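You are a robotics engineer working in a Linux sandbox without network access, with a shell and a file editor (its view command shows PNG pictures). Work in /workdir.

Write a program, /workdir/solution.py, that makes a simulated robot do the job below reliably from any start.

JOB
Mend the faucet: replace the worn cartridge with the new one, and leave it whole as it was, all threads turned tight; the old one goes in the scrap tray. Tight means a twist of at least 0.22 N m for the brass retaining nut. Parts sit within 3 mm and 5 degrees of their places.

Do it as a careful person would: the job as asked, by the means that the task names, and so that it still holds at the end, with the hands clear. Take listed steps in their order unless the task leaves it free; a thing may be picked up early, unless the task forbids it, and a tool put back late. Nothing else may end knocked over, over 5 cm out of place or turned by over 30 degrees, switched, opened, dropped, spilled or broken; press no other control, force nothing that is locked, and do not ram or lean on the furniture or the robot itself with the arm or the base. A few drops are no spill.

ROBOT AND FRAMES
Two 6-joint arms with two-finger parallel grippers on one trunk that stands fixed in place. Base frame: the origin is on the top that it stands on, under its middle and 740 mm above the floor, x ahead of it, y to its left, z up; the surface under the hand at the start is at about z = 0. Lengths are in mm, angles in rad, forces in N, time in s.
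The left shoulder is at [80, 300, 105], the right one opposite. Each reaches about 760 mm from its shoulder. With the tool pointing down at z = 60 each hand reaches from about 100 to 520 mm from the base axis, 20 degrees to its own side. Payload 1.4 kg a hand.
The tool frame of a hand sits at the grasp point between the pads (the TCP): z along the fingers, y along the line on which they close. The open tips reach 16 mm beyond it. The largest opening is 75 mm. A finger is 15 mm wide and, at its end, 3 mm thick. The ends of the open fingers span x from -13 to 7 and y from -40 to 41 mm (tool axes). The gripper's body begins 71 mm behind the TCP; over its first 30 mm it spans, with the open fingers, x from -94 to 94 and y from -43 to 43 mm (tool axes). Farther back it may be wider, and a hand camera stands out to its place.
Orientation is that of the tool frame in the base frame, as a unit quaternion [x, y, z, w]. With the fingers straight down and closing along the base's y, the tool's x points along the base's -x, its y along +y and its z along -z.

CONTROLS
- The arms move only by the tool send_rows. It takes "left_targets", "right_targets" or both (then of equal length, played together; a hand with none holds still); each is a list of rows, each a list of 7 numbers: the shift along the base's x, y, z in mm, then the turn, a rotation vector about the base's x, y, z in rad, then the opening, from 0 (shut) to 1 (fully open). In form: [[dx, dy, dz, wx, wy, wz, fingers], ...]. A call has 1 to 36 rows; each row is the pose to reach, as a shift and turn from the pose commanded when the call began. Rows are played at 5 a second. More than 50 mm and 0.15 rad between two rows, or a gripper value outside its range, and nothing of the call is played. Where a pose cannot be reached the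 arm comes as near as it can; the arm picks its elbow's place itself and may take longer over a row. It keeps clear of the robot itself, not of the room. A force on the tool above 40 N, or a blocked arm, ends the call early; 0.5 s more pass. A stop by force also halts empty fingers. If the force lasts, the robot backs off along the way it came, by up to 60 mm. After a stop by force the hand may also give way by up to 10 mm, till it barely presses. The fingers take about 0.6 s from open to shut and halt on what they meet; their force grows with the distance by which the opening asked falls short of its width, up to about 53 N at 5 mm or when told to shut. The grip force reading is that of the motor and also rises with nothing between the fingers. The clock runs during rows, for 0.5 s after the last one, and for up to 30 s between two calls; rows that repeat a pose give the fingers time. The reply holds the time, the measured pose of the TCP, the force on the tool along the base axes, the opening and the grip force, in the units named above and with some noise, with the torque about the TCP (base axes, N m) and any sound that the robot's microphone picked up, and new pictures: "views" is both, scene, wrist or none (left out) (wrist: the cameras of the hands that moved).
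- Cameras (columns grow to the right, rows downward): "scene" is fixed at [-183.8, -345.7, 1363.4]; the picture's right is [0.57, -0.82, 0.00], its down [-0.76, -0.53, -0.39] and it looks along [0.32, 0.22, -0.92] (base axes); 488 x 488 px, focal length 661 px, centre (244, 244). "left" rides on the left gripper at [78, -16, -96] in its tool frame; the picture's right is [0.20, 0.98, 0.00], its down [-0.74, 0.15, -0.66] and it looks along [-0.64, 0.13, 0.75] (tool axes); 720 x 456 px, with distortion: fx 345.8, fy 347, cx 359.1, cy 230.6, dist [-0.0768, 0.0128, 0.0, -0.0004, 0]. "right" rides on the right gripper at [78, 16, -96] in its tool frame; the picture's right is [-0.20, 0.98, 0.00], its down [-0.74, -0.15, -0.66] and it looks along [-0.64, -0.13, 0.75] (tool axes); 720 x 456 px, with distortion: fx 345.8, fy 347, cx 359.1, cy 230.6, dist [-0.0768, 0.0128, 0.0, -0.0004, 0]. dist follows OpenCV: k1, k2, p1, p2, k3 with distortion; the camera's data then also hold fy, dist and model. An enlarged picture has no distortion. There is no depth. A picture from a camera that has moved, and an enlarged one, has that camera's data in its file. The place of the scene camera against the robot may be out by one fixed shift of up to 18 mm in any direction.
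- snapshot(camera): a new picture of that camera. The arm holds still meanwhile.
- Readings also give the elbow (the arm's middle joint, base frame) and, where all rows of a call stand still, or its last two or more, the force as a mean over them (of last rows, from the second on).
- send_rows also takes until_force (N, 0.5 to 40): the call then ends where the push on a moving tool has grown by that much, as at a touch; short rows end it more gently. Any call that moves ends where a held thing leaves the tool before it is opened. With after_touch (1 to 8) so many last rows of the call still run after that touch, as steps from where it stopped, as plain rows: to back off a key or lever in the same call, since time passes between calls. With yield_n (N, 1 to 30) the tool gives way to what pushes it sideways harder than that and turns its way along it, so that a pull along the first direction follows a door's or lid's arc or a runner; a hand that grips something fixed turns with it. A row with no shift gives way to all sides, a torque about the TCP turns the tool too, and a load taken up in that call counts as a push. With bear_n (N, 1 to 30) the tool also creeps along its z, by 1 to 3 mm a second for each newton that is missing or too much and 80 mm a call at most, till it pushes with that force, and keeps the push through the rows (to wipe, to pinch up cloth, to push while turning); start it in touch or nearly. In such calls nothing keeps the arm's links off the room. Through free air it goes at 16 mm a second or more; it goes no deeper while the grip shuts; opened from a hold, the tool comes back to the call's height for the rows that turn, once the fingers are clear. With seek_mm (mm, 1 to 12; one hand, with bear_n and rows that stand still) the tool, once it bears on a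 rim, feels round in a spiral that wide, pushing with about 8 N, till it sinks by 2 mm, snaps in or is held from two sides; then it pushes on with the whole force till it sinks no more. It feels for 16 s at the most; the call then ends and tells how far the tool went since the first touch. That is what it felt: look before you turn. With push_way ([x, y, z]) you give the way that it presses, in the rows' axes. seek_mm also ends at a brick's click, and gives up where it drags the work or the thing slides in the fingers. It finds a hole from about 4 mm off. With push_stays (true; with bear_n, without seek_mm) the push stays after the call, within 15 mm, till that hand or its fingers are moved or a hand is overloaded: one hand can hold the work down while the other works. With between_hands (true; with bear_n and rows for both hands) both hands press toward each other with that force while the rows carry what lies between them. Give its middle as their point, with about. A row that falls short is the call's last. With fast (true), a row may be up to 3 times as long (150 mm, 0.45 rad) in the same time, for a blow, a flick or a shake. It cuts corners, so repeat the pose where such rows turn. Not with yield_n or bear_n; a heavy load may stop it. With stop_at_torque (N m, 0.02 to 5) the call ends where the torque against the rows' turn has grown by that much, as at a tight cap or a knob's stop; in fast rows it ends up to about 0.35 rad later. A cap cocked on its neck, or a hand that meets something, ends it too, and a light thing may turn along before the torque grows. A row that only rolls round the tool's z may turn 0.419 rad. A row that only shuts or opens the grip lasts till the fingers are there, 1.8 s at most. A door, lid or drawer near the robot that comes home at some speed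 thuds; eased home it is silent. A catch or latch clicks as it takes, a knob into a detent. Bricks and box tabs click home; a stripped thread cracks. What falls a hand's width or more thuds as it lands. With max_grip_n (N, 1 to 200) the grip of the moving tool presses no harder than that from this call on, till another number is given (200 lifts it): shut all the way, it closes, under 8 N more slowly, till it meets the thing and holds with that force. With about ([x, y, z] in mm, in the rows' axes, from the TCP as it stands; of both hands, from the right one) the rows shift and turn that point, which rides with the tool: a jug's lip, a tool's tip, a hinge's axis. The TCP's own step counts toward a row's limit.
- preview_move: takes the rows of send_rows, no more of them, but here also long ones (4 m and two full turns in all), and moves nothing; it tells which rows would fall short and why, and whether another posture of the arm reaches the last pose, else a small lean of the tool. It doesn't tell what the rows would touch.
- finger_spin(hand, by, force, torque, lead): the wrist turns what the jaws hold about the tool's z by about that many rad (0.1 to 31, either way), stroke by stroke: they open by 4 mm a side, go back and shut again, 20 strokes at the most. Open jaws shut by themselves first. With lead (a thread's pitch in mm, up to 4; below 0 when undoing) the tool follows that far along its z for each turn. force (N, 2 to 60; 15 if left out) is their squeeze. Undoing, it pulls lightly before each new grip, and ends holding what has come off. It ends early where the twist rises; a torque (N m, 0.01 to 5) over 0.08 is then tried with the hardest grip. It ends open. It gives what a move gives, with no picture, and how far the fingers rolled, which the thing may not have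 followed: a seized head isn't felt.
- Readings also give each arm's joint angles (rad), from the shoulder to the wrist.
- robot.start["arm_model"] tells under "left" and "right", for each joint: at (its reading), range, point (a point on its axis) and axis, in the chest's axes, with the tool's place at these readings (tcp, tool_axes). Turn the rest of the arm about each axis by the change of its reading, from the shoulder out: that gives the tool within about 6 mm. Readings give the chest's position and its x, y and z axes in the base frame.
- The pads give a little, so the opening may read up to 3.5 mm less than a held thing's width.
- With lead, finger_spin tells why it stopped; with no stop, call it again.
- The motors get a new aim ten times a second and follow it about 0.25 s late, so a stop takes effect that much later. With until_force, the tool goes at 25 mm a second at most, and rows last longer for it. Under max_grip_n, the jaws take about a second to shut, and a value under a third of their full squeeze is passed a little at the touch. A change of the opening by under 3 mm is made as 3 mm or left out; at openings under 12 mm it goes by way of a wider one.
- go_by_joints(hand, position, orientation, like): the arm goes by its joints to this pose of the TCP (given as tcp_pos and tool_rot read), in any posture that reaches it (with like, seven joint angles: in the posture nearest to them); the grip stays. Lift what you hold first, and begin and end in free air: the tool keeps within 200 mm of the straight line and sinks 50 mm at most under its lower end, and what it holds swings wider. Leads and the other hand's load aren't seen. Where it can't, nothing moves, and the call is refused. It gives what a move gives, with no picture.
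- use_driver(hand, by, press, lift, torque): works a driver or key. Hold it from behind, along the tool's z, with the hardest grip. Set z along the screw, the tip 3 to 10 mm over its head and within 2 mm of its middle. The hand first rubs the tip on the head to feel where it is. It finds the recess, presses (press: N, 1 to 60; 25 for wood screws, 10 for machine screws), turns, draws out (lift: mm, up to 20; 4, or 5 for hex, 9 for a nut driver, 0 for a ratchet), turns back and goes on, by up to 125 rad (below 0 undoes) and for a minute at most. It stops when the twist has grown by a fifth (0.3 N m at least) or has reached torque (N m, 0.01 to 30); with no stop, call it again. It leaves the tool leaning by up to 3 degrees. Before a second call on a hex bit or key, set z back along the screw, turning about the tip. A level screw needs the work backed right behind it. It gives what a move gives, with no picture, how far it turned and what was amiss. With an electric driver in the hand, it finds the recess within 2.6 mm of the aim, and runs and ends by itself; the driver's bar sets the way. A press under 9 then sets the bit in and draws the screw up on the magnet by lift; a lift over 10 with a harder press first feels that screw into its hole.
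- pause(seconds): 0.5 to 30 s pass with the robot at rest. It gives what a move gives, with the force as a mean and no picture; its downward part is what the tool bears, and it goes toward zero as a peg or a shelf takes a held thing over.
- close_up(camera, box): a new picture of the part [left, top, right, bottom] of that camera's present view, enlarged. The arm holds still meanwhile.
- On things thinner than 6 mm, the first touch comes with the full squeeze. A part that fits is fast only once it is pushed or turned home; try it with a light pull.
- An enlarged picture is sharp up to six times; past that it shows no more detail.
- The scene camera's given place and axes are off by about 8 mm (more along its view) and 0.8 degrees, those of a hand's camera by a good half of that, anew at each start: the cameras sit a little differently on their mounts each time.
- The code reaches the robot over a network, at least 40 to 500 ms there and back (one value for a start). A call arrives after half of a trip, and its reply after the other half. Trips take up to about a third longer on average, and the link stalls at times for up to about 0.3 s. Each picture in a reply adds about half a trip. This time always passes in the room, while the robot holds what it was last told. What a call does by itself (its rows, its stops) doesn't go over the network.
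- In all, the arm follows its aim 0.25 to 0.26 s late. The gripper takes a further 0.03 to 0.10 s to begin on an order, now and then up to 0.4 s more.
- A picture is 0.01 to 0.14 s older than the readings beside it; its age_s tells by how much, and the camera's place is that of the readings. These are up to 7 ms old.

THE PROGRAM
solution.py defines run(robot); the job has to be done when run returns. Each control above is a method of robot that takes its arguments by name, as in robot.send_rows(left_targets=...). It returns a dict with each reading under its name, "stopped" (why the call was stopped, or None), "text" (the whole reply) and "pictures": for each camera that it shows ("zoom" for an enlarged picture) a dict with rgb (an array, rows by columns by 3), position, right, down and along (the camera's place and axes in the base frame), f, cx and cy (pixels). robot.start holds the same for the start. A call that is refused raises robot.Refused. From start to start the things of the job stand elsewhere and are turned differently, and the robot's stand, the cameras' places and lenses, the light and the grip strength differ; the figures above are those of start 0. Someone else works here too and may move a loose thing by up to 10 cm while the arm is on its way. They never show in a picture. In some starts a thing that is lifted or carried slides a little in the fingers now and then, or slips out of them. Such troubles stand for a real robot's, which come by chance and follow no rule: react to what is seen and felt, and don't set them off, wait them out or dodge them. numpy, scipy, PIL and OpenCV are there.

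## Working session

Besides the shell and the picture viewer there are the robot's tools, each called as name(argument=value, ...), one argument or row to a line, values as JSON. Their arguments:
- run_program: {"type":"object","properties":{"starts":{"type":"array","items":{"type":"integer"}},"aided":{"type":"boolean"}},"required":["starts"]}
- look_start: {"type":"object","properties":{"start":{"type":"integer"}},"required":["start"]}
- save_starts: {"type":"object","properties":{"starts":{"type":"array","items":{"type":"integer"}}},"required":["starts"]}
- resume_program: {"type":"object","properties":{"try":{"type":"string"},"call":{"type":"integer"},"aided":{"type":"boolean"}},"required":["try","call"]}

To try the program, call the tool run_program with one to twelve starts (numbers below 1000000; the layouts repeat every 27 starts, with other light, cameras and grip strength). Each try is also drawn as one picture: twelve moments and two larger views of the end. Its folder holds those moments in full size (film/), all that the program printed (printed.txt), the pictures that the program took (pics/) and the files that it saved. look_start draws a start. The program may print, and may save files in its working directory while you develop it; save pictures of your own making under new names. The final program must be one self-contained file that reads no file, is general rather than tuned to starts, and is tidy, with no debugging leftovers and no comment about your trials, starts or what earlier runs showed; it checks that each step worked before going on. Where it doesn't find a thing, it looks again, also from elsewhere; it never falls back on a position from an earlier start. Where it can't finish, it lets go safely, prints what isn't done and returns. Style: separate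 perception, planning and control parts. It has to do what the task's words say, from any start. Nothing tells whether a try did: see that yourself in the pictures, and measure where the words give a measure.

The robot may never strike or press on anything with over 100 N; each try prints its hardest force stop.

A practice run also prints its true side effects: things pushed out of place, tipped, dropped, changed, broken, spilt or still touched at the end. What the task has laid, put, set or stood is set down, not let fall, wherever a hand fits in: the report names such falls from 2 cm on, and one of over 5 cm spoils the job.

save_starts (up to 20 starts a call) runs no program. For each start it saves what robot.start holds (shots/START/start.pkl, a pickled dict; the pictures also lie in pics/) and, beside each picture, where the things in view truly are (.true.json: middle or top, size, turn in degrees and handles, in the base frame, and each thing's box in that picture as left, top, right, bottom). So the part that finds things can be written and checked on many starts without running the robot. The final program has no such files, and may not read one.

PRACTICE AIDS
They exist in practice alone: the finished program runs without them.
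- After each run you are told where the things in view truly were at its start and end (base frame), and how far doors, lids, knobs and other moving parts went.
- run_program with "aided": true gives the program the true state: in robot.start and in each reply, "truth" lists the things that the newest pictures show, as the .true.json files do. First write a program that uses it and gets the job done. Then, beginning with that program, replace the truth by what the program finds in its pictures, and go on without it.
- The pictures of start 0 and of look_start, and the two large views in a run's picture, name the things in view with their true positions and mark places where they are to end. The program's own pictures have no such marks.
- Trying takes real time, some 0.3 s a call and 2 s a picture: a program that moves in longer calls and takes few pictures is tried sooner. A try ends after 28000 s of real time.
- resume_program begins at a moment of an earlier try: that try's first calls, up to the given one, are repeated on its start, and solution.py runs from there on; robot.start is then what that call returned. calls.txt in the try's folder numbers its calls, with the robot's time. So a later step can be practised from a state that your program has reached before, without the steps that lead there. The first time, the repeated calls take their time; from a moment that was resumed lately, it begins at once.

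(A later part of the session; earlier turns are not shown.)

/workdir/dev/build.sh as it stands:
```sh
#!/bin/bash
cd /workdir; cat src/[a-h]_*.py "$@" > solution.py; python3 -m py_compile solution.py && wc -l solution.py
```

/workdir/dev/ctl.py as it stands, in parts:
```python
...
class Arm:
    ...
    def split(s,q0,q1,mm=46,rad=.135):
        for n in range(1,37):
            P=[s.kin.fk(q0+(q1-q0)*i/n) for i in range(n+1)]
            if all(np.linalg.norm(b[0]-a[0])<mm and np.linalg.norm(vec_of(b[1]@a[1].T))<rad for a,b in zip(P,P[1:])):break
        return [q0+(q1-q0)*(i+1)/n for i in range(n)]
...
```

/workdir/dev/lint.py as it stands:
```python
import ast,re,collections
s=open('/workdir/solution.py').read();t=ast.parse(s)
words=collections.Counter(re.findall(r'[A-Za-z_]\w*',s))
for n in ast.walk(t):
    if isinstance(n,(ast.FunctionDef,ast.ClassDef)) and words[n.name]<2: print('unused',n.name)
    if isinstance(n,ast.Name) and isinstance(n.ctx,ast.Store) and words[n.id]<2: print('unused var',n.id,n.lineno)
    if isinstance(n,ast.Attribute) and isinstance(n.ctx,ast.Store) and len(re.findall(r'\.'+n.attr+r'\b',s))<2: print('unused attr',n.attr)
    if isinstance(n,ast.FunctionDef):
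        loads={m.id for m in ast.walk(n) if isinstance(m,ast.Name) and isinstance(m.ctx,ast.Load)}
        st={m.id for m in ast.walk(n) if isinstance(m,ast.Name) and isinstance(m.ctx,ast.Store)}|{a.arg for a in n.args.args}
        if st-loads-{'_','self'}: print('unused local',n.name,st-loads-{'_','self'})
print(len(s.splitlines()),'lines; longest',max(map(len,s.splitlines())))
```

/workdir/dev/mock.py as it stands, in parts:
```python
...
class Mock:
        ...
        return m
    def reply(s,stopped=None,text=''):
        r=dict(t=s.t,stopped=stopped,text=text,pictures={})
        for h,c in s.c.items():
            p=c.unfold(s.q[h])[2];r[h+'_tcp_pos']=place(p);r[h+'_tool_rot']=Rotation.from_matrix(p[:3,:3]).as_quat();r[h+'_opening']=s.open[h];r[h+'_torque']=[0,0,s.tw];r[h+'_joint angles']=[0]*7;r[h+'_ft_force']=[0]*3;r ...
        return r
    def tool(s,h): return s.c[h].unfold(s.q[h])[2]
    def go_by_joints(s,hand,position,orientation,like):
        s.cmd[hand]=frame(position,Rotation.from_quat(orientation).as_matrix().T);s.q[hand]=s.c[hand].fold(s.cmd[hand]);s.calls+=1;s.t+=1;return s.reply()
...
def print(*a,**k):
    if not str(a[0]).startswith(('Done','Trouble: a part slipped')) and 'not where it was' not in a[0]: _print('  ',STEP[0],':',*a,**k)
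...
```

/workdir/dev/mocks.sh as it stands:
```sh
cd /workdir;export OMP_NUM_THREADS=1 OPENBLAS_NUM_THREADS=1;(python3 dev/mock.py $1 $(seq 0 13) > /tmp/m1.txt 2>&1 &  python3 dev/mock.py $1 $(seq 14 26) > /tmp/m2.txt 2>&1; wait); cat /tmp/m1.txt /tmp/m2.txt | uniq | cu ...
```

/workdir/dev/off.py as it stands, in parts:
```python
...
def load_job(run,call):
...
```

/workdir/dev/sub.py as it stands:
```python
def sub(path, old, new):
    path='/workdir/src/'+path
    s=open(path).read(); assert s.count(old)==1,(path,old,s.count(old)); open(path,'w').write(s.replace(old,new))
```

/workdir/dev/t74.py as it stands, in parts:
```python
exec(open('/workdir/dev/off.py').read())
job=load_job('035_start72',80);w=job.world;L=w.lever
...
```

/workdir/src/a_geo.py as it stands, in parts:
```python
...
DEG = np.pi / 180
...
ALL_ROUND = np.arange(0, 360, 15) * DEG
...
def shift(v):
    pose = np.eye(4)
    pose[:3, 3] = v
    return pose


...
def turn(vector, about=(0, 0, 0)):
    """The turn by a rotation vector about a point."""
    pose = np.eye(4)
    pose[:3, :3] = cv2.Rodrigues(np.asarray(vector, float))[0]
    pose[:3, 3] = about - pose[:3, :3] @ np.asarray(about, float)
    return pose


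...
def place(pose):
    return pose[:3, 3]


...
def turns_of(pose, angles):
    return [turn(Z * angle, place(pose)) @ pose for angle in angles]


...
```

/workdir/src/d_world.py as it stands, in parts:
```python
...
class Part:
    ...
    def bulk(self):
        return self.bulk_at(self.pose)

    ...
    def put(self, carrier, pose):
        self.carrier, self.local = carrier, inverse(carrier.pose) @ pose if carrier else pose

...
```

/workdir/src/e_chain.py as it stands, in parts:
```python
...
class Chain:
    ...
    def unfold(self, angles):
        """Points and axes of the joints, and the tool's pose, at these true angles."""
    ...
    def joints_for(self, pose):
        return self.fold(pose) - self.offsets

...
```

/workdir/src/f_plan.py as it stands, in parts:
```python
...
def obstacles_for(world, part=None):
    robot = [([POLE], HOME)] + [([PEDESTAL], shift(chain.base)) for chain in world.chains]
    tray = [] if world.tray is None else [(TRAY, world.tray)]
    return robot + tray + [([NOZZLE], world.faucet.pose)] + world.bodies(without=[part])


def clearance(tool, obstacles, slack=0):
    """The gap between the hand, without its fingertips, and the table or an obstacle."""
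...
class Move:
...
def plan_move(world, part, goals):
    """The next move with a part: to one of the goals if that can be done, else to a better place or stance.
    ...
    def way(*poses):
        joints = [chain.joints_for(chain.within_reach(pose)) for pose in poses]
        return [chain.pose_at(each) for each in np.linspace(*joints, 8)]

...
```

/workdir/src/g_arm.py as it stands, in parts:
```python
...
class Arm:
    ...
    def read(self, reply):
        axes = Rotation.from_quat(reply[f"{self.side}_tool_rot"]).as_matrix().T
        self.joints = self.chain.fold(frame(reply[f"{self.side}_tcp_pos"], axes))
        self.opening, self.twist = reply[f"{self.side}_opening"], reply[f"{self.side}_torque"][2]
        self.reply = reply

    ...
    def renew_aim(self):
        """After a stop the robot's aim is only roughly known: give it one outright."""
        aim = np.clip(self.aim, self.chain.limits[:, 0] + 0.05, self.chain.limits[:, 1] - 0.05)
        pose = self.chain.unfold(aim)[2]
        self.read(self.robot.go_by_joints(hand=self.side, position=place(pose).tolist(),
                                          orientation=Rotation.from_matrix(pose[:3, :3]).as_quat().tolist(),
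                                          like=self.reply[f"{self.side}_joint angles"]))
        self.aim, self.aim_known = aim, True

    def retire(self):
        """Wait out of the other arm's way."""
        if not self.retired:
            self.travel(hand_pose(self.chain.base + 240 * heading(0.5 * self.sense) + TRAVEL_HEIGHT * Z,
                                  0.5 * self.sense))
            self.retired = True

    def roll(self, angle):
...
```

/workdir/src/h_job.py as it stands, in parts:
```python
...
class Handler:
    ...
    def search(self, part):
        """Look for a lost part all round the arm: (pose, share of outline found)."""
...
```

```bash
cd /workdir; cat > /tmp/ed3.py <<'EOF'
exec(open('/workdir/dev/sub.py').read())
sub('g_arm.py', '''        """After a stop the robot's aim is only roughly known: give it one outright."""
        aim = np.clip(self.aim, self.chain.limits[:, 0] + 0.05, self.chain.limits[:, 1] - 0.05)
        pose = self.chain.unfold(aim)[2]
        self.read(self.robot.go_by_joints(hand=self.side, position=place(pose).tolist(),
                                          orientation=Rotation.from_matrix(pose[:3, :3]).as_quat().tolist(),
                                          like=self.reply[f"{self.side}_joint angles"]))
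        self.aim, self.aim_known = aim, True

    def retire(self):
        """Wait out of the other arm's way."""
''', '''        """After a stop the robot's aim is only roughly known: give it one outright."""
        aim = np.clip(self.aim, self.chain.limits[:, 0] + 0.05, self.chain.limits[:, 1] - 0.05)
        pose = self.chain.unfold(aim)[2]
        with suppress(self.robot.Refused):
            self.read(self.robot.go_by_joints(hand=self.side, position=place(pose).tolist(),
                                              orientation=Rotation.from_matrix(pose[:3, :3]).as_quat().tolist(),
                                              like=self.reply[f"{self.side}_joint angles"]))
            self.aim, self.aim_known = aim, True

    def retire(self):
        """Wait out of the other arm's way. A stop of that arm resets this one's aim too."""
''')
sub('g_arm.py', "            self.retired = True\n", "            self.retired, self.aim_known = True, False\n")
EOF
python3 /tmp/ed3.py; cat > dev/t76.py <<'EOF'
import glob,re,sys,numpy as np
for b in sys.argv[1:]:
    S=[];n=0;G={}
    for r in sorted(glob.glob(f'/workdir/runs/{b}_start*')):
        n+=1
        for l in open(r+'/log.txt'):
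            if m:=re.search(r'settle \[(.*?)\]',l): S.append(np.linalg.norm(np.array(m[1].split(),float)[:3]))
            if m:=re.search(r'gauge (\w+).* lift (\S+) yaw (\S+) T .* z \[(\S+),',l):
                home={'nut':111,'dome':115,'lever':144,'new':77,'worn':77}[m[1]]
                if abs(float(m[4])-home)<.6: G.setdefault(m[1],[]).append(float(m[2]))
    print(b,n,'settles/run %.0f'%(len(S)/n),'miss pct',np.percentile(S,[50,75,90,99]).round(1),{k:(len(v),round(np.mean(v),2),min(v),max(v)) for k,v in G.items()})
EOF
python3 dev/t76.py 034 035 036; grep -c "line_up" runs/036*/log.txt | tr '\n' ' '; grep -h "line_up" runs/036*/log.txt | grep -v "nudge \[-\?0.0 -\?0.0" | head
```

```text
034 12 settles/run 27 miss pct [1.1 1.7 2.2 4.4] {'nut': (22, np.float64(0.33), 0.2, 0.5), 'new': (43, np.float64(-0.18), -1.4, 0.9), 'dome': (11, np.float64(0.06), 0.0, 0.2), 'lever': (11, np.float64(-0.05), -0.1, 0.1)}
035 12 settles/run 36 miss pct [1.5 2.6 5.4 6.6] {'nut': (22, np.float64(0.27), 0.1, 0.4), 'new': (44, np.float64(-0.17), -1.3, 0.9), 'dome': (11, np.float64(0.05), -0.0, 0.1), 'lever': (10, np.float64(-0.0), -0.1, 0.1)}
036 12 settles/run 23 miss pct [1.1 1.7 2.7 5.7] {'nut': (24, np.float64(0.29), 0.1, 0.4), 'new': (47, np.float64(-0.37), -1.3, 1.9), 'dome': (12, np.float64(0.16), 0.0, 0.3), 'lever': (12, np.float64(-0.03), -0.1, -0.0)}
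runs/036_start68/log.txt:7 runs/036_start70/log.txt:7 runs/036_start71/log.txt:7 runs/036_start72/log.txt:8 runs/036_start73/log.txt:7 runs/036_start74/log.txt:7 runs/036_start76/log.txt:7 runs/036_start78/log.txt:7 runs/036_start80/log.txt:7 runs/036_start83/log.txt:8 runs/036_start84/log.txt:7 runs/036_start88/log.txt:7 
```

```bash
cd /workdir; for r in runs/036_start*; do echo -n "$(basename $r): "; grep "gauge new" $r/log.txt | sed -E 's/.*lift (\S+) yaw.* tilt (\S+) z \[(\S+),.*/\1(\3,t\2)/' | tr '\n' ' '; echo; done
```

```text
036_start68: 4.7(80.0,t3) -0.1(78.0,t2) -0.6(77.0,t0) -1.1(77.0,t0) -0.1(77.0,t0) 
036_start70: 4.7(80.0,t3) 4.0(81.0,t1) 3.5(81.0,t1) 5.0(81.0,t1) -1.1(77.0,t1) 0.5(77.0,t0) -0.6(77.0,t0) -1.2(77.0,t0) 
036_start71: 2.2(81.0,t1) -0.9(77.0,t1) -0.1(77.0,t0) -0.6(77.0,t0) -0.5(77.0,t0) 
036_start72: 3.3(80.0,t3) 4.3(81.0,t1) -0.5(77.0,t1) -0.0(77.0,t0) -0.2(77.0,t0) -0.6(77.0,t0) 
036_start73: 0.6(79.0,t4) 5.0(80.0,t3) 4.4(81.0,t1) 3.6(81.0,t1) 0.5(77.0,t1) 0.3(77.0,t0) -0.9(77.0,t0) -0.7(77.0,t0) 
036_start74: 4.7(79.0,t3) -0.4(78.0,t1) -0.2(77.0,t0) -0.1(77.0,t0) -0.4(77.0,t0) 
036_start76: 1.3(80.0,t3) -1.3(77.0,t1) 0.1(77.0,t0) -1.2(77.0,t0) -0.3(77.0,t0) 
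036_start78: 5.0(81.0,t0) -1.3(77.0,t1) 0.4(77.0,t0) -1.0(77.0,t0) -0.9(77.0,t0) 
036_start80: 3.1(80.0,t3) 0.1(77.0,t1) 0.0(77.0,t0) 0.5(77.0,t0) -1.0(77.0,t0) 
036_start83: 5.5(80.0,t3) 2.8(81.0,t0) 1.9(77.0,t2) 0.3(77.0,t0) -0.7(77.0,t0) -1.2(77.0,t0) 
036_start84: 5.0(80.0,t1) 4.3(81.0,t1) -0.2(77.0,t0) -0.4(77.0,t0) -0.2(77.0,t0) -0.3(77.0,t0) 
036_start88: 0.2(77.0,t0) -1.1(77.0,t0) -0.1(77.0,t0) 0.1(77.0,t0) -0.6(77.0,t0) 
```

```bash
cd /workdir; python3 - <<'EOF'
s=open('dev/mock.py').read()
s=s.replace("""    def reply(s,stopped=None,text=''):
""","""    def reply(s,stopped=None,text=''):
        if stopped: s.cmd={h:s.tool(h) for h in s.c}
""")
open('dev/mock.py','w').write(s)
EOF
time bash dev/mocks.sh 2 600 > /tmp/mock.out; grep -c OK /tmp/mock.out; grep -v OK /tmp/mock.out | sort | uniq -c | cut -c1-250; grep -A0 FAIL /tmp/mock.out | cut -c1-400; bash dev/build.sh; python3 dev/lint.py; awk 'length>120' solution.py | wc -l; grep -nE "open\(|pickle|import |truth|debug|TODO" solution.py
```

```text
27
      4    put the new cartridge in : Trouble: the new cartridge is not to be seen on the faucet.
2152 solution.py
unused run
unused local edges {'eye'}
2152 lines; longest 120
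0
6:import itertools
7:from contextlib import suppress
9:import cv2
10:import numpy as np
11:from scipy.spatial import ConvexHull
12:from scipy.spatial.transform import Rotation
real	5m22.887s
user	9m32.284s
sys	0m5.785s
```

```bash
cd /workdir; cp -r src bak/src_037; cp solution.py bak/solution_037.py
```

```text
(no output)
```

run_program(
  starts=[100,101,102,103,104,105,106,107,108,109,110,111],
  aided=false,
)

```text
start 100: the program ran to its end; ended at 725 s after 423 calls; force stops 0; side effects: none; picture: runs/037_start100/film.png
truly, at the start (base frame, mm): old kitchen faucet middle [256.0, 86.0, 64.0], turned -109.0 degrees; new cartridge middle [261.0, -173.0, 38.0], turned -122.0 degrees; chrome dome middle [194.0, 31.0, 129.0], turned -109.0 degrees; faucet lever middle [163.0, 42.0, 155.0], turned -109.0 degrees; spare part board middle [302.0, -272.0, 8.0], turned -96.0 degrees; scrap tray middle [278.0, 374.0, 15.0], turned -114.0 degrees; leaflet middle [552.0, 80.0, 133.0], turned -88.0 degrees; work light cord middle [819.0, -336.0, 52.0]
truly, at the end (base frame, mm): old kitchen faucet middle [256.0, 86.0, 64.0], turned -109.0 degrees; chrome dome middle [194.0, 31.0, 129.0], turned -109.0 degrees; faucet lever middle [162.0, 42.0, 155.0], turned -109.0 degrees; worn cartridge middle [272.0, 369.0, 42.0], turned -25.0 degrees; faucet scrap top [278.0, 374.0, 4.0], turned -114.0 degrees; scrap tray middle [278.0, 374.0, 15.0], turned -114.0 degrees; spare part board middle [302.0, -272.0, 8.0], turned -96.0 degrees; leaflet middle [552.0, 80.0, 133.0], turned -88.0 degrees
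Done: stand the new cartridge up.
Done: take the lever off.
Done: take the dome off.
Done: unscrew the nut.
Done: take the worn cartridge out.
Done: put the new cartridge in.
Trouble: the nut is not where it was.
Done: screw the nut on tight.
Done: put the dome on.
Done: put the lever on.
Done: see the worn cartridge in the tray.

start 101: the program ran to its end; ended at 774 s after 402 calls; force stops 0; side effects: none; picture: runs/037_start101/film.png
truly, at the start (base frame, mm): old kitchen faucet middle [231.0, -10.0, 64.0], turned -65.0 degrees; new cartridge middle [310.0, -289.0, 17.0], turned 180.0 degrees; chrome dome middle [226.0, -93.0, 129.0], turned -65.0 degrees; faucet lever middle [195.0, -107.0, 155.0], turned -65.0 degrees; faucet scrap top [319.0, 285.0, 4.0], turned -98.0 degrees; scrap tray middle [319.0, 285.0, 15.0], turned -98.0 degrees; spare part board middle [334.0, -398.0, 8.0], turned -93.0 degrees; leaflet middle [542.0, 15.0, 133.0], turned -86.0 degrees; work light cord middle [819.0, -436.0, 52.0]
truly, at the end (base frame, mm): old kitchen faucet middle [231.0, -10.0, 64.0], turned -65.0 degrees; new cartridge middle [226.0, -93.0, 117.0], turned -63.0 degrees; brass retaining nut middle [154.0, -215.0, 11.0], turned 104.0 degrees; chrome dome middle [147.0, -532.0, 14.0], turned -179.0 degrees; faucet lever middle [215.0, -441.0, 9.0], turned -165.0 degrees; worn cartridge middle [314.0, 276.0, 42.0], turned -10.0 degrees; faucet scrap top [319.0, 285.0, 4.0], turned -98.0 degrees; spare part board middle [334.0, -398.0, 8.0], turned -93.0 degrees; scrap tray middle [319.0, 285.0, 15.0], turned -98.0 degrees
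Done: stand the new cartridge up.
Done: take the lever off.
Done: take the dome off.
Done: unscrew the nut.
Done: take the worn cartridge out.
Done: put the new cartridge in.
Trouble: the nut is not where it was.
Trouble: a pose is out of reach.
Trouble: a pose is out of reach.
Trouble: a pose is out of reach.
Trouble: a pose is out of reach.
Trouble: a pose is out of reach.
Trouble: a pose is out of reach.
Stopped: a pose is out of reach. Not done: screw the nut on tight, put the dome on, put the lever on, see the worn cartridge in the tray.

start 102: the program ran to its end; ended at 807 s after 438 calls; force stops 0; side effects: none; picture: runs/037_start102/film.png
truly, at the start (base frame, mm): old kitchen faucet middle [274.0, 99.0, 64.0], turned -73.0 degrees; new cartridge middle [276.0, -134.0, 38.0], turned 91.0 degrees; chrome dome middle [257.0, 18.0, 129.0], turned -73.0 degrees; faucet lever middle [225.0, 8.0, 155.0], turned -73.0 degrees; scrap tray middle [275.0, 415.0, 15.0], turned -90.0 degrees; leaflet middle [510.0, 100.0, 133.0], turned -90.0 degrees; spare part board middle [210.0, -183.0, 8.0], turned -80.0 degrees; work light cord middle [769.0, -286.0, 52.0]
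truly, at the end (base frame, mm): old kitchen faucet middle [274.0, 99.0, 64.0], turned -73.0 degrees; chrome dome middle [257.0, 18.0, 129.0], turned -72.0 degrees; faucet lever middle [225.0, 8.0, 155.0], turned -73.0 degrees; worn cartridge middle [272.0, 403.0, 42.0], turned 11.0 degrees; faucet scrap top [275.0, 415.0, 4.0], turned -90.0 degrees; scrap tray middle [275.0, 415.0, 15.0], turned -90.0 degrees; spare part board middle [210.0, -183.0, 8.0], turned -80.0 degrees; leaflet middle [510.0, 100.0, 133.0], turned -90.0 degrees
Done: stand the new cartridge up.
Done: take the lever off.
Done: take the dome off.
Done: unscrew the nut.
Done: take the worn cartridge out.
Done: put the new cartridge in.
Done: screw the nut on tight.
Done: put the dome on.
Done: put the lever on.
Done: see the worn cartridge in the tray.

start 103: the program ran to its end; ended at 811 s after 432 calls; force stops 0; side effects: none; picture: runs/037_start103/film.png
truly, at the start (base frame, mm): old kitchen faucet middle [208.0, 65.0, 64.0], turned -49.0 degrees; new cartridge middle [321.0, -239.0, 38.0], turned -116.0 degrees; chrome dome middle [225.0, -16.0, 129.0], turned -49.0 degrees; faucet lever middle [200.0, -38.0, 155.0], turned -49.0 degrees; faucet scrap top [329.0, 415.0, 4.0], turned -75.0 degrees; scrap tray middle [329.0, 415.0, 15.0], turned -75.0 degrees; spare part board middle [266.0, -153.0, 8.0], turned -90.0 degrees; leaflet middle [554.0, 115.0, 133.0], turned -89.0 degrees; work light cord middle [819.0, -236.0, 52.0]
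truly, at the end (base frame, mm): old kitchen faucet middle [208.0, 65.0, 64.0], turned -49.0 degrees; chrome dome middle [225.0, -16.0, 129.0], turned -48.0 degrees; faucet lever middle [200.0, -38.0, 155.0], turned -49.0 degrees; worn cartridge middle [333.0, 412.0, 42.0], turned 47.0 degrees; faucet scrap top [329.0, 415.0, 4.0], turned -75.0 degrees; scrap tray middle [329.0, 415.0, 15.0], turned -75.0 degrees; spare part board middle [266.0, -153.0, 8.0], turned -90.0 degrees; leaflet middle [554.0, 115.0, 133.0], turned -89.0 degrees
Done: stand the new cartridge up.
Done: take the lever off.
Done: take the dome off.
Done: unscrew the nut.
Done: take the worn cartridge out.
Done: put the new cartridge in.
Done: screw the nut on tight.
Done: put the dome on.
Done: put the lever on.
Done: see the worn cartridge in the tray.

start 104: the program ran to its end; ended at 853 s after 497 calls; force stops 0; side effects: none; picture: runs/037_start104/film.png
truly, at the start (base frame, mm): old kitchen faucet middle [227.0, -51.0, 64.0], turned -132.0 degrees; new cartridge middle [247.0, -396.0, 38.0], turned 161.0 degrees; chrome dome middle [148.0, -78.0, 129.0], turned -132.0 degrees; faucet lever middle [123.0, -55.0, 155.0], turned -132.0 degrees; faucet scrap top [354.0, 206.0, 4.0], turned -124.0 degrees; scrap tray middle [354.0, 206.0, 15.0], turned -124.0 degrees; spare part board middle [290.0, -351.0, 8.0], turned -112.0 degrees; leaflet middle [501.0, -130.0, 133.0], turned -91.0 degrees; work light cord middle [769.0, -486.0, 52.0]
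truly, at the end (base frame, mm): old kitchen faucet middle [227.0, -51.0, 64.0], turned -132.0 degrees; chrome dome middle [148.0, -78.0, 129.0], turned -132.0 degrees; faucet lever middle [123.0, -55.0, 155.0], turned -132.0 degrees; worn cartridge middle [346.0, 204.0, 42.0], turned -77.0 degrees; faucet scrap top [354.0, 206.0, 4.0], turned -124.0 degrees; spare part board middle [291.0, -350.0, 8.0], turned -113.0 degrees; scrap tray middle [354.0, 206.0, 15.0], turned -124.0 degrees; leaflet middle [501.0, -130.0, 133.0], turned -91.0 degrees
Done: stand the new cartridge up.
Done: take the lever off.
Done: take the dome off.
Done: unscrew the nut.
Done: take the worn cartridge out.
Trouble: the new cartridge is not down in its seat.
Done: put the new cartridge in.
Done: screw the nut on tight.
Done: put the dome on.
Done: put the lever on.
Done: see the worn cartridge in the tray.

start 105: the program ran to its end; ended at 723 s after 425 calls; force stops 0; side effects: none; picture: runs/037_start105/film.png
truly, at the start (base frame, mm): old kitchen faucet middle [222.0, -89.0, 64.0], turned -90.0 degrees; new cartridge middle [368.0, -309.0, 38.0], turned 40.0 degrees; chrome dome middle [182.0, -162.0, 129.0], turned -90.0 degrees; faucet lever middle [148.0, -162.0, 155.0], turned -90.0 degrees; faucet scrap top [298.0, 219.0, 4.0], turned -51.0 degrees; scrap tray middle [298.0, 219.0, 15.0], turned -51.0 degrees; spare part board middle [258.0, -385.0, 8.0], turned -101.0 degrees; leaflet middle [543.0, -64.0, 133.0], turned -89.0 degrees; work light cord middle [819.0, -436.0, 52.0]
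truly, at the end (base frame, mm): old kitchen faucet middle [222.0, -89.0, 64.0], turned -90.0 degrees; chrome dome middle [182.0, -162.0, 129.0], turned -91.0 degrees; faucet lever middle [148.0, -162.0, 155.0], turned -90.0 degrees; worn cartridge middle [290.0, 213.0, 42.0], turned -36.0 degrees; faucet scrap top [298.0, 219.0, 4.0], turned -51.0 degrees; spare part board middle [258.0, -385.0, 8.0], turned -101.0 degrees; scrap tray middle [298.0, 219.0, 15.0], turned -51.0 degrees
Done: stand the new cartridge up.
Done: take the lever off.
Done: take the dome off.
Done: unscrew the nut.
Done: take the worn cartridge out.
Done: put the new cartridge in.
Done: screw the nut on tight.
Done: put the dome on.
Done: put the lever on.
Done: see the worn cartridge in the tray.

start 106: the program ran to its end; ended at 702 s after 425 calls; force stops 0; side effects: none; picture: runs/037_start106/film.png
truly, at the start (base frame, mm): old kitchen faucet middle [212.0, -27.0, 64.0], turned -96.0 degrees; new cartridge middle [285.0, -442.0, 38.0], turned 9.0 degrees; chrome dome middle [164.0, -95.0, 129.0], turned -96.0 degrees; faucet lever middle [131.0, -91.0, 155.0], turned -96.0 degrees; faucet scrap top [386.0, 213.0, 4.0], turned -118.0 degrees; scrap tray middle [386.0, 213.0, 15.0], turned -118.0 degrees; spare part board middle [292.0, -370.0, 8.0], turned -106.0 degrees; leaflet middle [545.0, -163.0, 133.0], turned -91.0 degrees; work light cord middle [819.0, -436.0, 52.0]
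truly, at the end (base frame, mm): old kitchen faucet middle [212.0, -27.0, 64.0], turned -96.0 degrees; chrome dome middle [164.0, -95.0, 129.0], turned -92.0 degrees; faucet lever middle [131.0, -91.0, 155.0], turned -96.0 degrees; worn cartridge middle [384.0, 204.0, 42.0], turned -29.0 degrees; faucet scrap top [387.0, 213.0, 4.0], turned -118.0 degrees; spare part board middle [292.0, -370.0, 8.0], turned -106.0 degrees; scrap tray middle [387.0, 213.0, 15.0], turned -118.0 degrees; leaflet middle [545.0, -163.0, 133.0], turned -91.0 degrees
Done: stand the new cartridge up.
Done: take the lever off.
Trouble: a part slipped from the fingers.
Done: take the dome off.
Done: unscrew the nut.
Done: take the worn cartridge out.
Done: put the new cartridge in.
Done: screw the nut on tight.
Done: put the dome on.
Done: put the lever on.
Done: see the worn cartridge in the tray.

start 107: the program ran to its end; ended at 697 s after 425 calls; force stops 0; side effects: none; picture: runs/037_start107/film.png
truly, at the start (base frame, mm): old kitchen faucet middle [336.0, -65.0, 64.0], turned -83.0 degrees; new cartridge middle [378.0, -305.0, 50.0], turned 112.0 degrees; chrome dome middle [304.0, -141.0, 129.0], turned -83.0 degrees; faucet lever middle [271.0, -145.0, 155.0], turned -83.0 degrees; faucet scrap top [257.0, 296.0, 4.0], turned -110.0 degrees; spare part board middle [389.0, -272.0, 8.0], turned -115.0 degrees; scrap tray middle [257.0, 296.0, 15.0], turned -110.0 degrees; leaflet middle [560.0, 50.0, 133.0], turned -90.0 degrees; work light cord middle [819.0, -336.0, 52.0]
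truly, at the end (base frame, mm): old kitchen faucet middle [336.0, -65.0, 64.0], turned -83.0 degrees; chrome dome middle [304.0, -141.0, 129.0], turned -86.0 degrees; faucet lever middle [271.0, -145.0, 155.0], turned -83.0 degrees; worn cartridge middle [253.0, 292.0, 42.0], turned -63.0 degrees; faucet scrap top [257.0, 296.0, 4.0], turned -110.0 degrees; scrap tray middle [257.0, 296.0, 15.0], turned -110.0 degrees; spare part board middle [389.0, -272.0, 8.0], turned -115.0 degrees
Done: stand the new cartridge up.
Done: take the lever off.
Done: take the dome off.
Trouble: a part slipped from the fingers.
Done: unscrew the nut.
Done: take the worn cartridge out.
Done: put the new cartridge in.
Done: screw the nut on tight.
Done: put the dome on.
Done: put the lever on.
Done: see the worn cartridge in the tray.

start 108: the program ran to its end; ended at 866 s after 415 calls; force stops 0; side effects: none; picture: runs/037_start108/film.png
truly, at the start (base frame, mm): old kitchen faucet middle [222.0, -81.0, 64.0], turned -83.0 degrees; new cartridge middle [321.0, -406.0, 38.0], turned -43.0 degrees; chrome dome middle [191.0, -158.0, 129.0], turned -83.0 degrees; faucet lever middle [158.0, -162.0, 155.0], turned -83.0 degrees; faucet scrap top [295.0, 271.0, 4.0], turned -125.0 degrees; scrap tray middle [295.0, 271.0, 15.0], turned -125.0 degrees; spare part board middle [281.0, -294.0, 8.0], turned -99.0 degrees; leaflet middle [551.0, 87.0, 133.0], turned -89.0 degrees; work light cord middle [819.0, -386.0, 52.0]
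truly, at the end (base frame, mm): old kitchen faucet middle [222.0, -81.0, 64.0], turned -83.0 degrees; chrome dome middle [191.0, -158.0, 129.0], turned -84.0 degrees; faucet lever middle [158.0, -162.0, 155.0], turned -84.0 degrees; worn cartridge middle [299.0, 268.0, 42.0], turned 11.0 degrees; faucet scrap top [295.0, 271.0, 4.0], turned -125.0 degrees; spare part board middle [281.0, -294.0, 8.0], turned -99.0 degrees; scrap tray middle [295.0, 271.0, 15.0], turned -125.0 degrees; leaflet middle [551.0, 87.0, 133.0], turned -89.0 degrees
Done: stand the new cartridge up.
Done: take the lever off.
Done: take the dome off.
Done: unscrew the nut.
Done: take the worn cartridge out.
Done: put the new cartridge in.
Done: screw the nut on tight.
Done: put the dome on.
Done: put the lever on.
Done: see the worn cartridge in the tray.

start 109: the program ran to its end; ended at 771 s after 418 calls; force stops 0; side effects: none; picture: runs/037_start109/film.png
truly, at the start (base frame, mm): old kitchen faucet middle [229.0, 94.0, 64.0], turned -138.0 degrees; new cartridge middle [336.0, -241.0, 38.0], turned 95.0 degrees; chrome dome middle [148.0, 76.0, 129.0], turned -138.0 degrees; faucet lever middle [126.0, 101.0, 155.0], turned -138.0 degrees; faucet scrap top [344.0, 377.0, 4.0], turned -103.0 degrees; scrap tray middle [344.0, 377.0, 15.0], turned -103.0 degrees; spare part board middle [268.0, -138.0, 8.0], turned -87.0 degrees; leaflet middle [554.0, 85.0, 133.0], turned -91.0 degrees; work light cord middle [819.0, -236.0, 52.0]
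truly, at the end (base frame, mm): old kitchen faucet middle [229.0, 94.0, 64.0], turned -138.0 degrees; chrome dome middle [148.0, 76.0, 129.0], turned -139.0 degrees; faucet lever middle [126.0, 101.0, 155.0], turned -139.0 degrees; worn cartridge middle [339.0, 373.0, 42.0], turned -58.0 degrees; faucet scrap top [344.0, 377.0, 4.0], turned -103.0 degrees; scrap tray middle [344.0, 377.0, 15.0], turned -103.0 degrees; spare part board middle [268.0, -138.0, 8.0], turned -87.0 degrees
Done: stand the new cartridge up.
Done: take the lever off.
Done: take the dome off.
Done: unscrew the nut.
Done: take the worn cartridge out.
Done: put the new cartridge in.
Done: screw the nut on tight.
Done: put the dome on.
Done: put the lever on.
Done: see the worn cartridge in the tray.

start 110: the program ran to its end; ended at 797 s after 451 calls; force stops 0; side effects: none; picture: runs/037_start110/film.png
truly, at the start (base frame, mm): old kitchen faucet middle [212.0, 82.0, 64.0], turned -63.0 degrees; new cartridge middle [361.0, -193.0, 38.0], turned -11.0 degrees; chrome dome middle [209.0, -1.0, 129.0], turned -63.0 degrees; faucet lever middle [179.0, -16.0, 155.0], turned -63.0 degrees; faucet scrap top [267.0, 437.0, 4.0], turned -55.0 degrees; scrap tray middle [267.0, 437.0, 15.0], turned -55.0 degrees; leaflet middle [550.0, 123.0, 133.0], turned -91.0 degrees; spare part board middle [265.0, -149.0, 8.0], turned -76.0 degrees; work light cord middle [819.0, -286.0, 52.0]
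truly, at the end (base frame, mm): old kitchen faucet middle [212.0, 82.0, 64.0], turned -63.0 degrees; chrome dome middle [209.0, -1.0, 129.0], turned -64.0 degrees; faucet lever middle [179.0, -15.0, 155.0], turned -64.0 degrees; worn cartridge middle [268.0, 429.0, 42.0], turned 34.0 degrees; faucet scrap top [267.0, 437.0, 4.0], turned -55.0 degrees; scrap tray middle [267.0, 437.0, 15.0], turned -55.0 degrees; spare part board middle [265.0, -149.0, 8.0], turned -76.0 degrees; leaflet middle [550.0, 123.0, 133.0], turned -91.0 degrees
Done: stand the new cartridge up.
Done: take the lever off.
Done: take the dome off.
Done: unscrew the nut.
Done: take the worn cartridge out.
Done: put the new cartridge in.
Done: screw the nut on tight.
Done: put the dome on.
Done: put the lever on.
Done: see the worn cartridge in the tray.

start 111: the program ran to its end; ended at 845 s after 477 calls; force stops 0; side effects: none; picture: runs/037_start111/film.png
truly, at the start (base frame, mm): old kitchen faucet middle [302.0, -64.0, 64.0], turned -113.0 degrees; new cartridge middle [387.0, -229.0, 17.0], turned -4.0 degrees; chrome dome middle [237.0, -115.0, 129.0], turned -113.0 degrees; faucet lever middle [206.0, -102.0, 155.0], turned -113.0 degrees; faucet scrap top [339.0, 250.0, 4.0], turned -81.0 degrees; scrap tray middle [339.0, 250.0, 15.0], turned -81.0 degrees; spare part board middle [326.0, -325.0, 8.0], turned -110.0 degrees; leaflet middle [551.0, -83.0, 133.0], turned -90.0 degrees; work light cord middle [819.0, -436.0, 52.0]
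truly, at the end (base frame, mm): old kitchen faucet middle [302.0, -64.0, 64.0], turned -113.0 degrees; chrome dome middle [236.0, -115.0, 129.0], turned -116.0 degrees; faucet lever middle [206.0, -102.0, 155.0], turned -113.0 degrees; worn cartridge middle [331.0, 243.0, 42.0], turned -48.0 degrees; faucet scrap top [339.0, 250.0, 4.0], turned -81.0 degrees; spare part board middle [326.0, -325.0, 8.0], turned -110.0 degrees; scrap tray middle [339.0, 250.0, 15.0], turned -81.0 degrees; leaflet middle [551.0, -83.0, 133.0], turned -90.0 degrees
Trouble: a part slipped from the fingers.
Done: stand the new cartridge up.
Done: take the lever off.
Done: take the dome off.
Done: unscrew the nut.
Done: take the worn cartridge out.
Done: put the new cartridge in.
Done: screw the nut on tight.
Done: put the dome on.
Done: put the lever on.
Done: see the worn cartridge in the tray.
```

```bash
cd /workdir; ls runs/037_start101; tail -95 runs/037_start101/calls.txt | cut -c1-220; ls runs/037_start101/pics | tail -32 | grep png | tr '\n' ' '
```

```text
calls.txt
film
film.png
pics
printed.txt
solution.py
308 547.4 s snapshot
309 547.7 s close_up
310 552.5 s send_rows
311 552.7 s snapshot
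312 553.0 s close_up
313 557.8 s send_rows
314 558.0 s snapshot
315 558.3 s close_up
316 562.0 s send_rows
317 562.2 s snapshot
318 562.4 s close_up
319 566.4 s send_rows
320 566.6 s snapshot
321 569.9 s send_rows
322 570.1 s snapshot
323 570.4 s close_up
324 573.8 s send_rows
325 574.0 s snapshot
326 574.2 s close_up
327 585.0 s send_rows
328 585.1 s snapshot
329 585.4 s close_up
330 588.0 s send_rows
331 590.5 s send_rows
332 591.4 s go_by_joints
333 597.1 s send_rows
334 597.3 s snapshot
335 604.7 s send_rows
336 604.9 s snapshot
337 605.1 s close_up
338 613.2 s send_rows
339 614.1 s send_rows
340 614.2 s snapshot
341 614.5 s close_up
342 620.4 s send_rows
343 620.5 s snapshot
344 620.8 s close_up
345 623.2 s send_rows
346 625.7 s send_rows
347 626.6 s go_by_joints
348 628.3 s send_rows
349 628.5 s snapshot
350 635.9 s send_rows
351 636.1 s snapshot
352 636.4 s close_up
353 644.4 s send_rows
354 645.3 s send_rows
355 645.4 s snapshot
356 645.7 s close_up
357 651.2 s send_rows
358 652.5 s send_rows
359 653.4 s go_by_joints
360 659.0 s send_rows
361 660.2 s send_rows
362 661.1 s go_by_joints
363 666.4 s send_rows
364 667.5 s send_rows
365 668.4 s go_by_joints
366 674.8 s send_rows
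367 675.0 s snapshot
368 675.2 s close_up
369 677.9 s send_rows
370 680.4 s send_rows
371 681.3 s go_by_joints
372 687.0 s send_rows
373 687.2 s snapshot
374 694.7 s send_rows
375 694.8 s snapshot
376 695.1 s close_up
377 703.2 s send_rows
378 704.1 s send_rows
379 704.2 s snapshot
380 704.5 s close_up
381 720.8 s send_rows
382 721.0 s snapshot
383 721.2 s close_up
384 723.5 s send_rows
385 726.0 s send_rows
386 726.9 s go_by_joints
387 728.6 s send_rows
388 728.8 s snapshot
389 736.4 s send_rows
390 736.5 s snapshot
391 736.8 s close_up
392 745.1 s send_rows
393 746.0 s send_rows
394 746.1 s snapshot
395 746.4 s close_up
396 759.3 s send_rows
397 760.4 s send_rows
398 761.3 s go_by_joints
399 766.6 s send_rows
400 767.7 s send_rows
401 768.6 s go_by_joints
402 773.9 s send_rows
402_right.png 403_zoom.png 415_right.png 416_zoom.png 421_right.png 424_right.png 425_zoom.png 428_right.png 429_zoom.png 431_right.png 432_zoom.png 437_right.png 440_right.png 441_zoom.png 444_right.png 445_zoom.png 
```

```bash
cd /workdir; grep -h "out of reach" runs/*/log.txt | grep "!" | cut -c1-330 | sort | uniq -c | sort -rn | head; ls dev/x*; cat dev/x_room.py | head -30; grep -l preview dev/*.py; cat > dev/t77.py <<'EOF'
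exec(open('/workdir/dev/off.py').read())
job=load_job('036_start74',330);w=job.world;N=w.nut
print([(p.name,p.bulk.round(),type(p.carrier).__name__) for p in w.parts])
N.put(w.table,shift([154,-215,0])@turn(Z*104*DEG)@N.rest)
for k in range(12):
    m=plan_move(w,N,turns_of(w.faucet.pose,ALL_ROUND))
    if not m: print(None);break
    t=N.pose@m.grip.tool;print(m.chain.base[1],'%.2f'%m.cost,place(t),t[:3,2],m.chain.joints_for(t),m.goal is not None and place(m.goal).round(),'%.0f'%clearance(t,obstacles_for(w,N)));N.tried.append(t)
EOF
python3 dev/t77.py
```

```text
      1 73 t=143     ! send_rows left hand out of reach, approached as far as the arm can: row 3 (row 3: joint 4 at its end (1 is at the shoulder); short by 11.0 mm and 0.035 rad)
      1 68 t=107     ! send_rows left hand out of reach, approached as far as the arm can: row 1 (row 1: the arm would meet the other arm; short by 35.0 mm and 0.122 rad) | the left wrist leant on something, up to 5 N
      1 62 t=101     ! send_rows right hand out of reach, approached as far as the arm can: row 1 (row 1: the arm would meet the other arm; short by 8.0 mm and 0.035 rad) | the left wrist leant on something, up to 5 N
      1 60 t=123     ! send_rows left hand out of reach, approached as far as the arm can: row 1 (row 1: joint 4 at its end (1 is at the shoulder); short by 24.0 mm and 0.087 rad)
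      1 58 t=121     ! send_rows left hand out of reach, approached as far as the arm can: row 6 (row 6: joint 4 at its end (1 is at the shoulder); short by 8.0 mm and 0.0 rad)
      1 55 t=116     ! send_rows left hand out of reach, approached as far as the arm can: row 8 (row 8: the arm would meet the robot's body; short by 5.0 mm and 0.0 rad)
      1 52 t=112     ! send_rows left hand out of reach, approached as far as the arm can: row 15 (row 15: the arm would meet the robot's body; short by 5.0 mm and 0.0 rad)
      1 46 t=78     ! send_rows right hand out of reach, approached as far as the arm can: row 1 (row 1: the arm would meet the other arm; short by 8.0 mm and 0.035 rad) | the left wrist leant on something, up to 5 N
      1 260 t=545     ! send_rows right hand out of reach, approached as far as the arm can: row 15 (row 15: the arm would meet the robot's body; short by 16.0 mm and 0.0 rad)
      1 148 t=248     ! send_rows right hand out of reach, approached as far as the arm can: row 1 (row 1: joint 6 at its end (1 is at the shoulder); short by 11.0 mm and 0.122 rad)
dev/x1.py
dev/x2.py
dev/x3.py
dev/x_room.py

def run(robot):
    arms = [Arm(robot, "right"), Arm(robot, "left")]
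    for arm in arms:
        arm.slide(hand_pose(arm.chain.base + (270, 0, 170), 0), step=40)
        for az in (10, 45):
            a = az * DEG * arm.sense
            arm.follow([hand_pose(arm.chain.base + 270 * heading(a) + 260 * Z, a, 45 * DEG)])
            arm.look()
dev/x3.py
[('lever', array([ 192., -503.,   16.]), 'Table'), ('dome', array([ 214., -267.,   16.]), 'Table'), ('nut', array([ 308., -204.,    5.]), 'Table'), ('worn cartridge', array([325., 283.,  34.]), 'Table'), ('new cartridge', array([234., -93., 108.]), 'Faucet')]
-299.9 0.43 [ 154.48 -215.5    28.99] [-0.05  0.05 -1.  ] [ 1.   -0.56  2.6   1.08  1.48 -1.43] [235. -93.   0.] 9
-299.9 0.45 [ 153.52 -214.5    28.99] [ 0.05 -0.05 -1.  ] [ 0.51 -0.55  2.6   1.07  1.62  1.23] [235. -93.   0.] 9
300.1 0.74 [ 150.53 -211.4    30.24] [ 0.35 -0.36 -0.87] [1.43 0.74 1.21 0.79 1.85 0.61] [235. -93.   0.] 11
-299.9 1.43 [ 154.48 -215.5    28.99] [-0.05  0.05 -1.  ] [ 1.   -0.56  2.6   1.08  1.48 -1.43] [235. -93.   0.] 9
-299.9 1.45 [ 153.52 -214.5    28.99] [ 0.05 -0.05 -1.  ] [ 0.51 -0.55  2.6   1.07  1.62  1.23] [235. -93.   0.] 9
300.1 1.74 [ 150.53 -211.4    30.24] [ 0.35 -0.36 -0.87] [1.43 0.74 1.21 0.79 1.85 0.61] [235. -93.   0.] 11
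-299.9 0.22 [ 154. -215.   17.] [-0.  0. -1.] [ 1.02 -0.42  2.59  0.96  1.55 -0.91] [ 240. -424.  -94.] 10
-299.9 0.28 [ 154. -215.   17.] [ 0. -0. -1.] [ 0.52 -0.4   2.59  0.96  1.55  0.69] [ 224. -384.  -94.] 1
300.1 0.68 [ 152.76 -210.37   15.78] [ 0.12 -0.46 -0.88] [1.38 0.71 1.32 0.64 1.59 0.11] [372. 124. -94.] 5
-299.9 0.90 [ 156.4  -219.15   15.78] [-0.24  0.42 -0.88] [ 0.39 -0.52  2.65  1.1   1.06 -1.82] [ 372. -188.  -94.] 6
-299.9 1.03 [ 149.37 -213.76   15.78] [ 0.46 -0.12 -0.88] [ 1.12 -0.69  2.72  1.    2.04  1.26] [ 372. -188.  -94.] -2
-299.9 1.22 [ 154. -215.   17.] [-0.  0. -1.] [ 1.02 -0.42  2.59  0.96  1.55 -0.91] [ 240. -424.  -94.] 10
```

```bash
cd /workdir; cat dev/x3.py; grep -rh "preview" runs/*/printed.txt | head -5; grep -l -i "would" runs/*/printed.txt | head; cat dev/mk.sh
```

```text
import pickle, re
def run(robot):
    out = []
    arm = Arm(robot, "left")
    arm.slide(hand_pose(arm.chain.base + (250, 0, 165), 0), step=40); arm.renew_aim()
    origin = arm.chain.unfold(arm.aim)[2]
    def column(point, facing, lean):
        zs = np.arange(170, 9, -10); zs = [z for z in zs if arm.chain.margin(hand_pose(point + Z * z, facing, lean)) > 0.02]
        if not zs: return
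        poses = [hand_pose(point + Z * z, facing, lean) for z in zs]
        r = robot.preview_move(left_targets=[[*difference(p, origin).tolist(), 1.0] for p in poses])
        out.append((point, facing, lean, zs, r["text"]))
    for r in (130, 150, 170, 190, 210):
        for rel in (-100, -60, -30, 0, 30, 60, 100):
            for lean in (0, 15, 30):
                column(arm.chain.base + r * heading(-0.3), -0.3 + rel * DEG, lean * DEG)
    for p in ((100, 100), (130, 70), (160, 40), (130, 0), (170, 0), (140, -60), (80, 130)):
        for rel in (-100, -50, 0, 50, 100):
            column(np.array([*p, 0.0]), arm.chain.outward(np.array([*p, 0.0])) + rel * DEG, 0)
    pickle.dump((out, robot.start["arm_model"]), open("x3.pkl", "wb"))
#!/bin/bash
cd /workdir/dev; cat kin.py vis.py model.py ctl.py "$@" > ../solution.py
```

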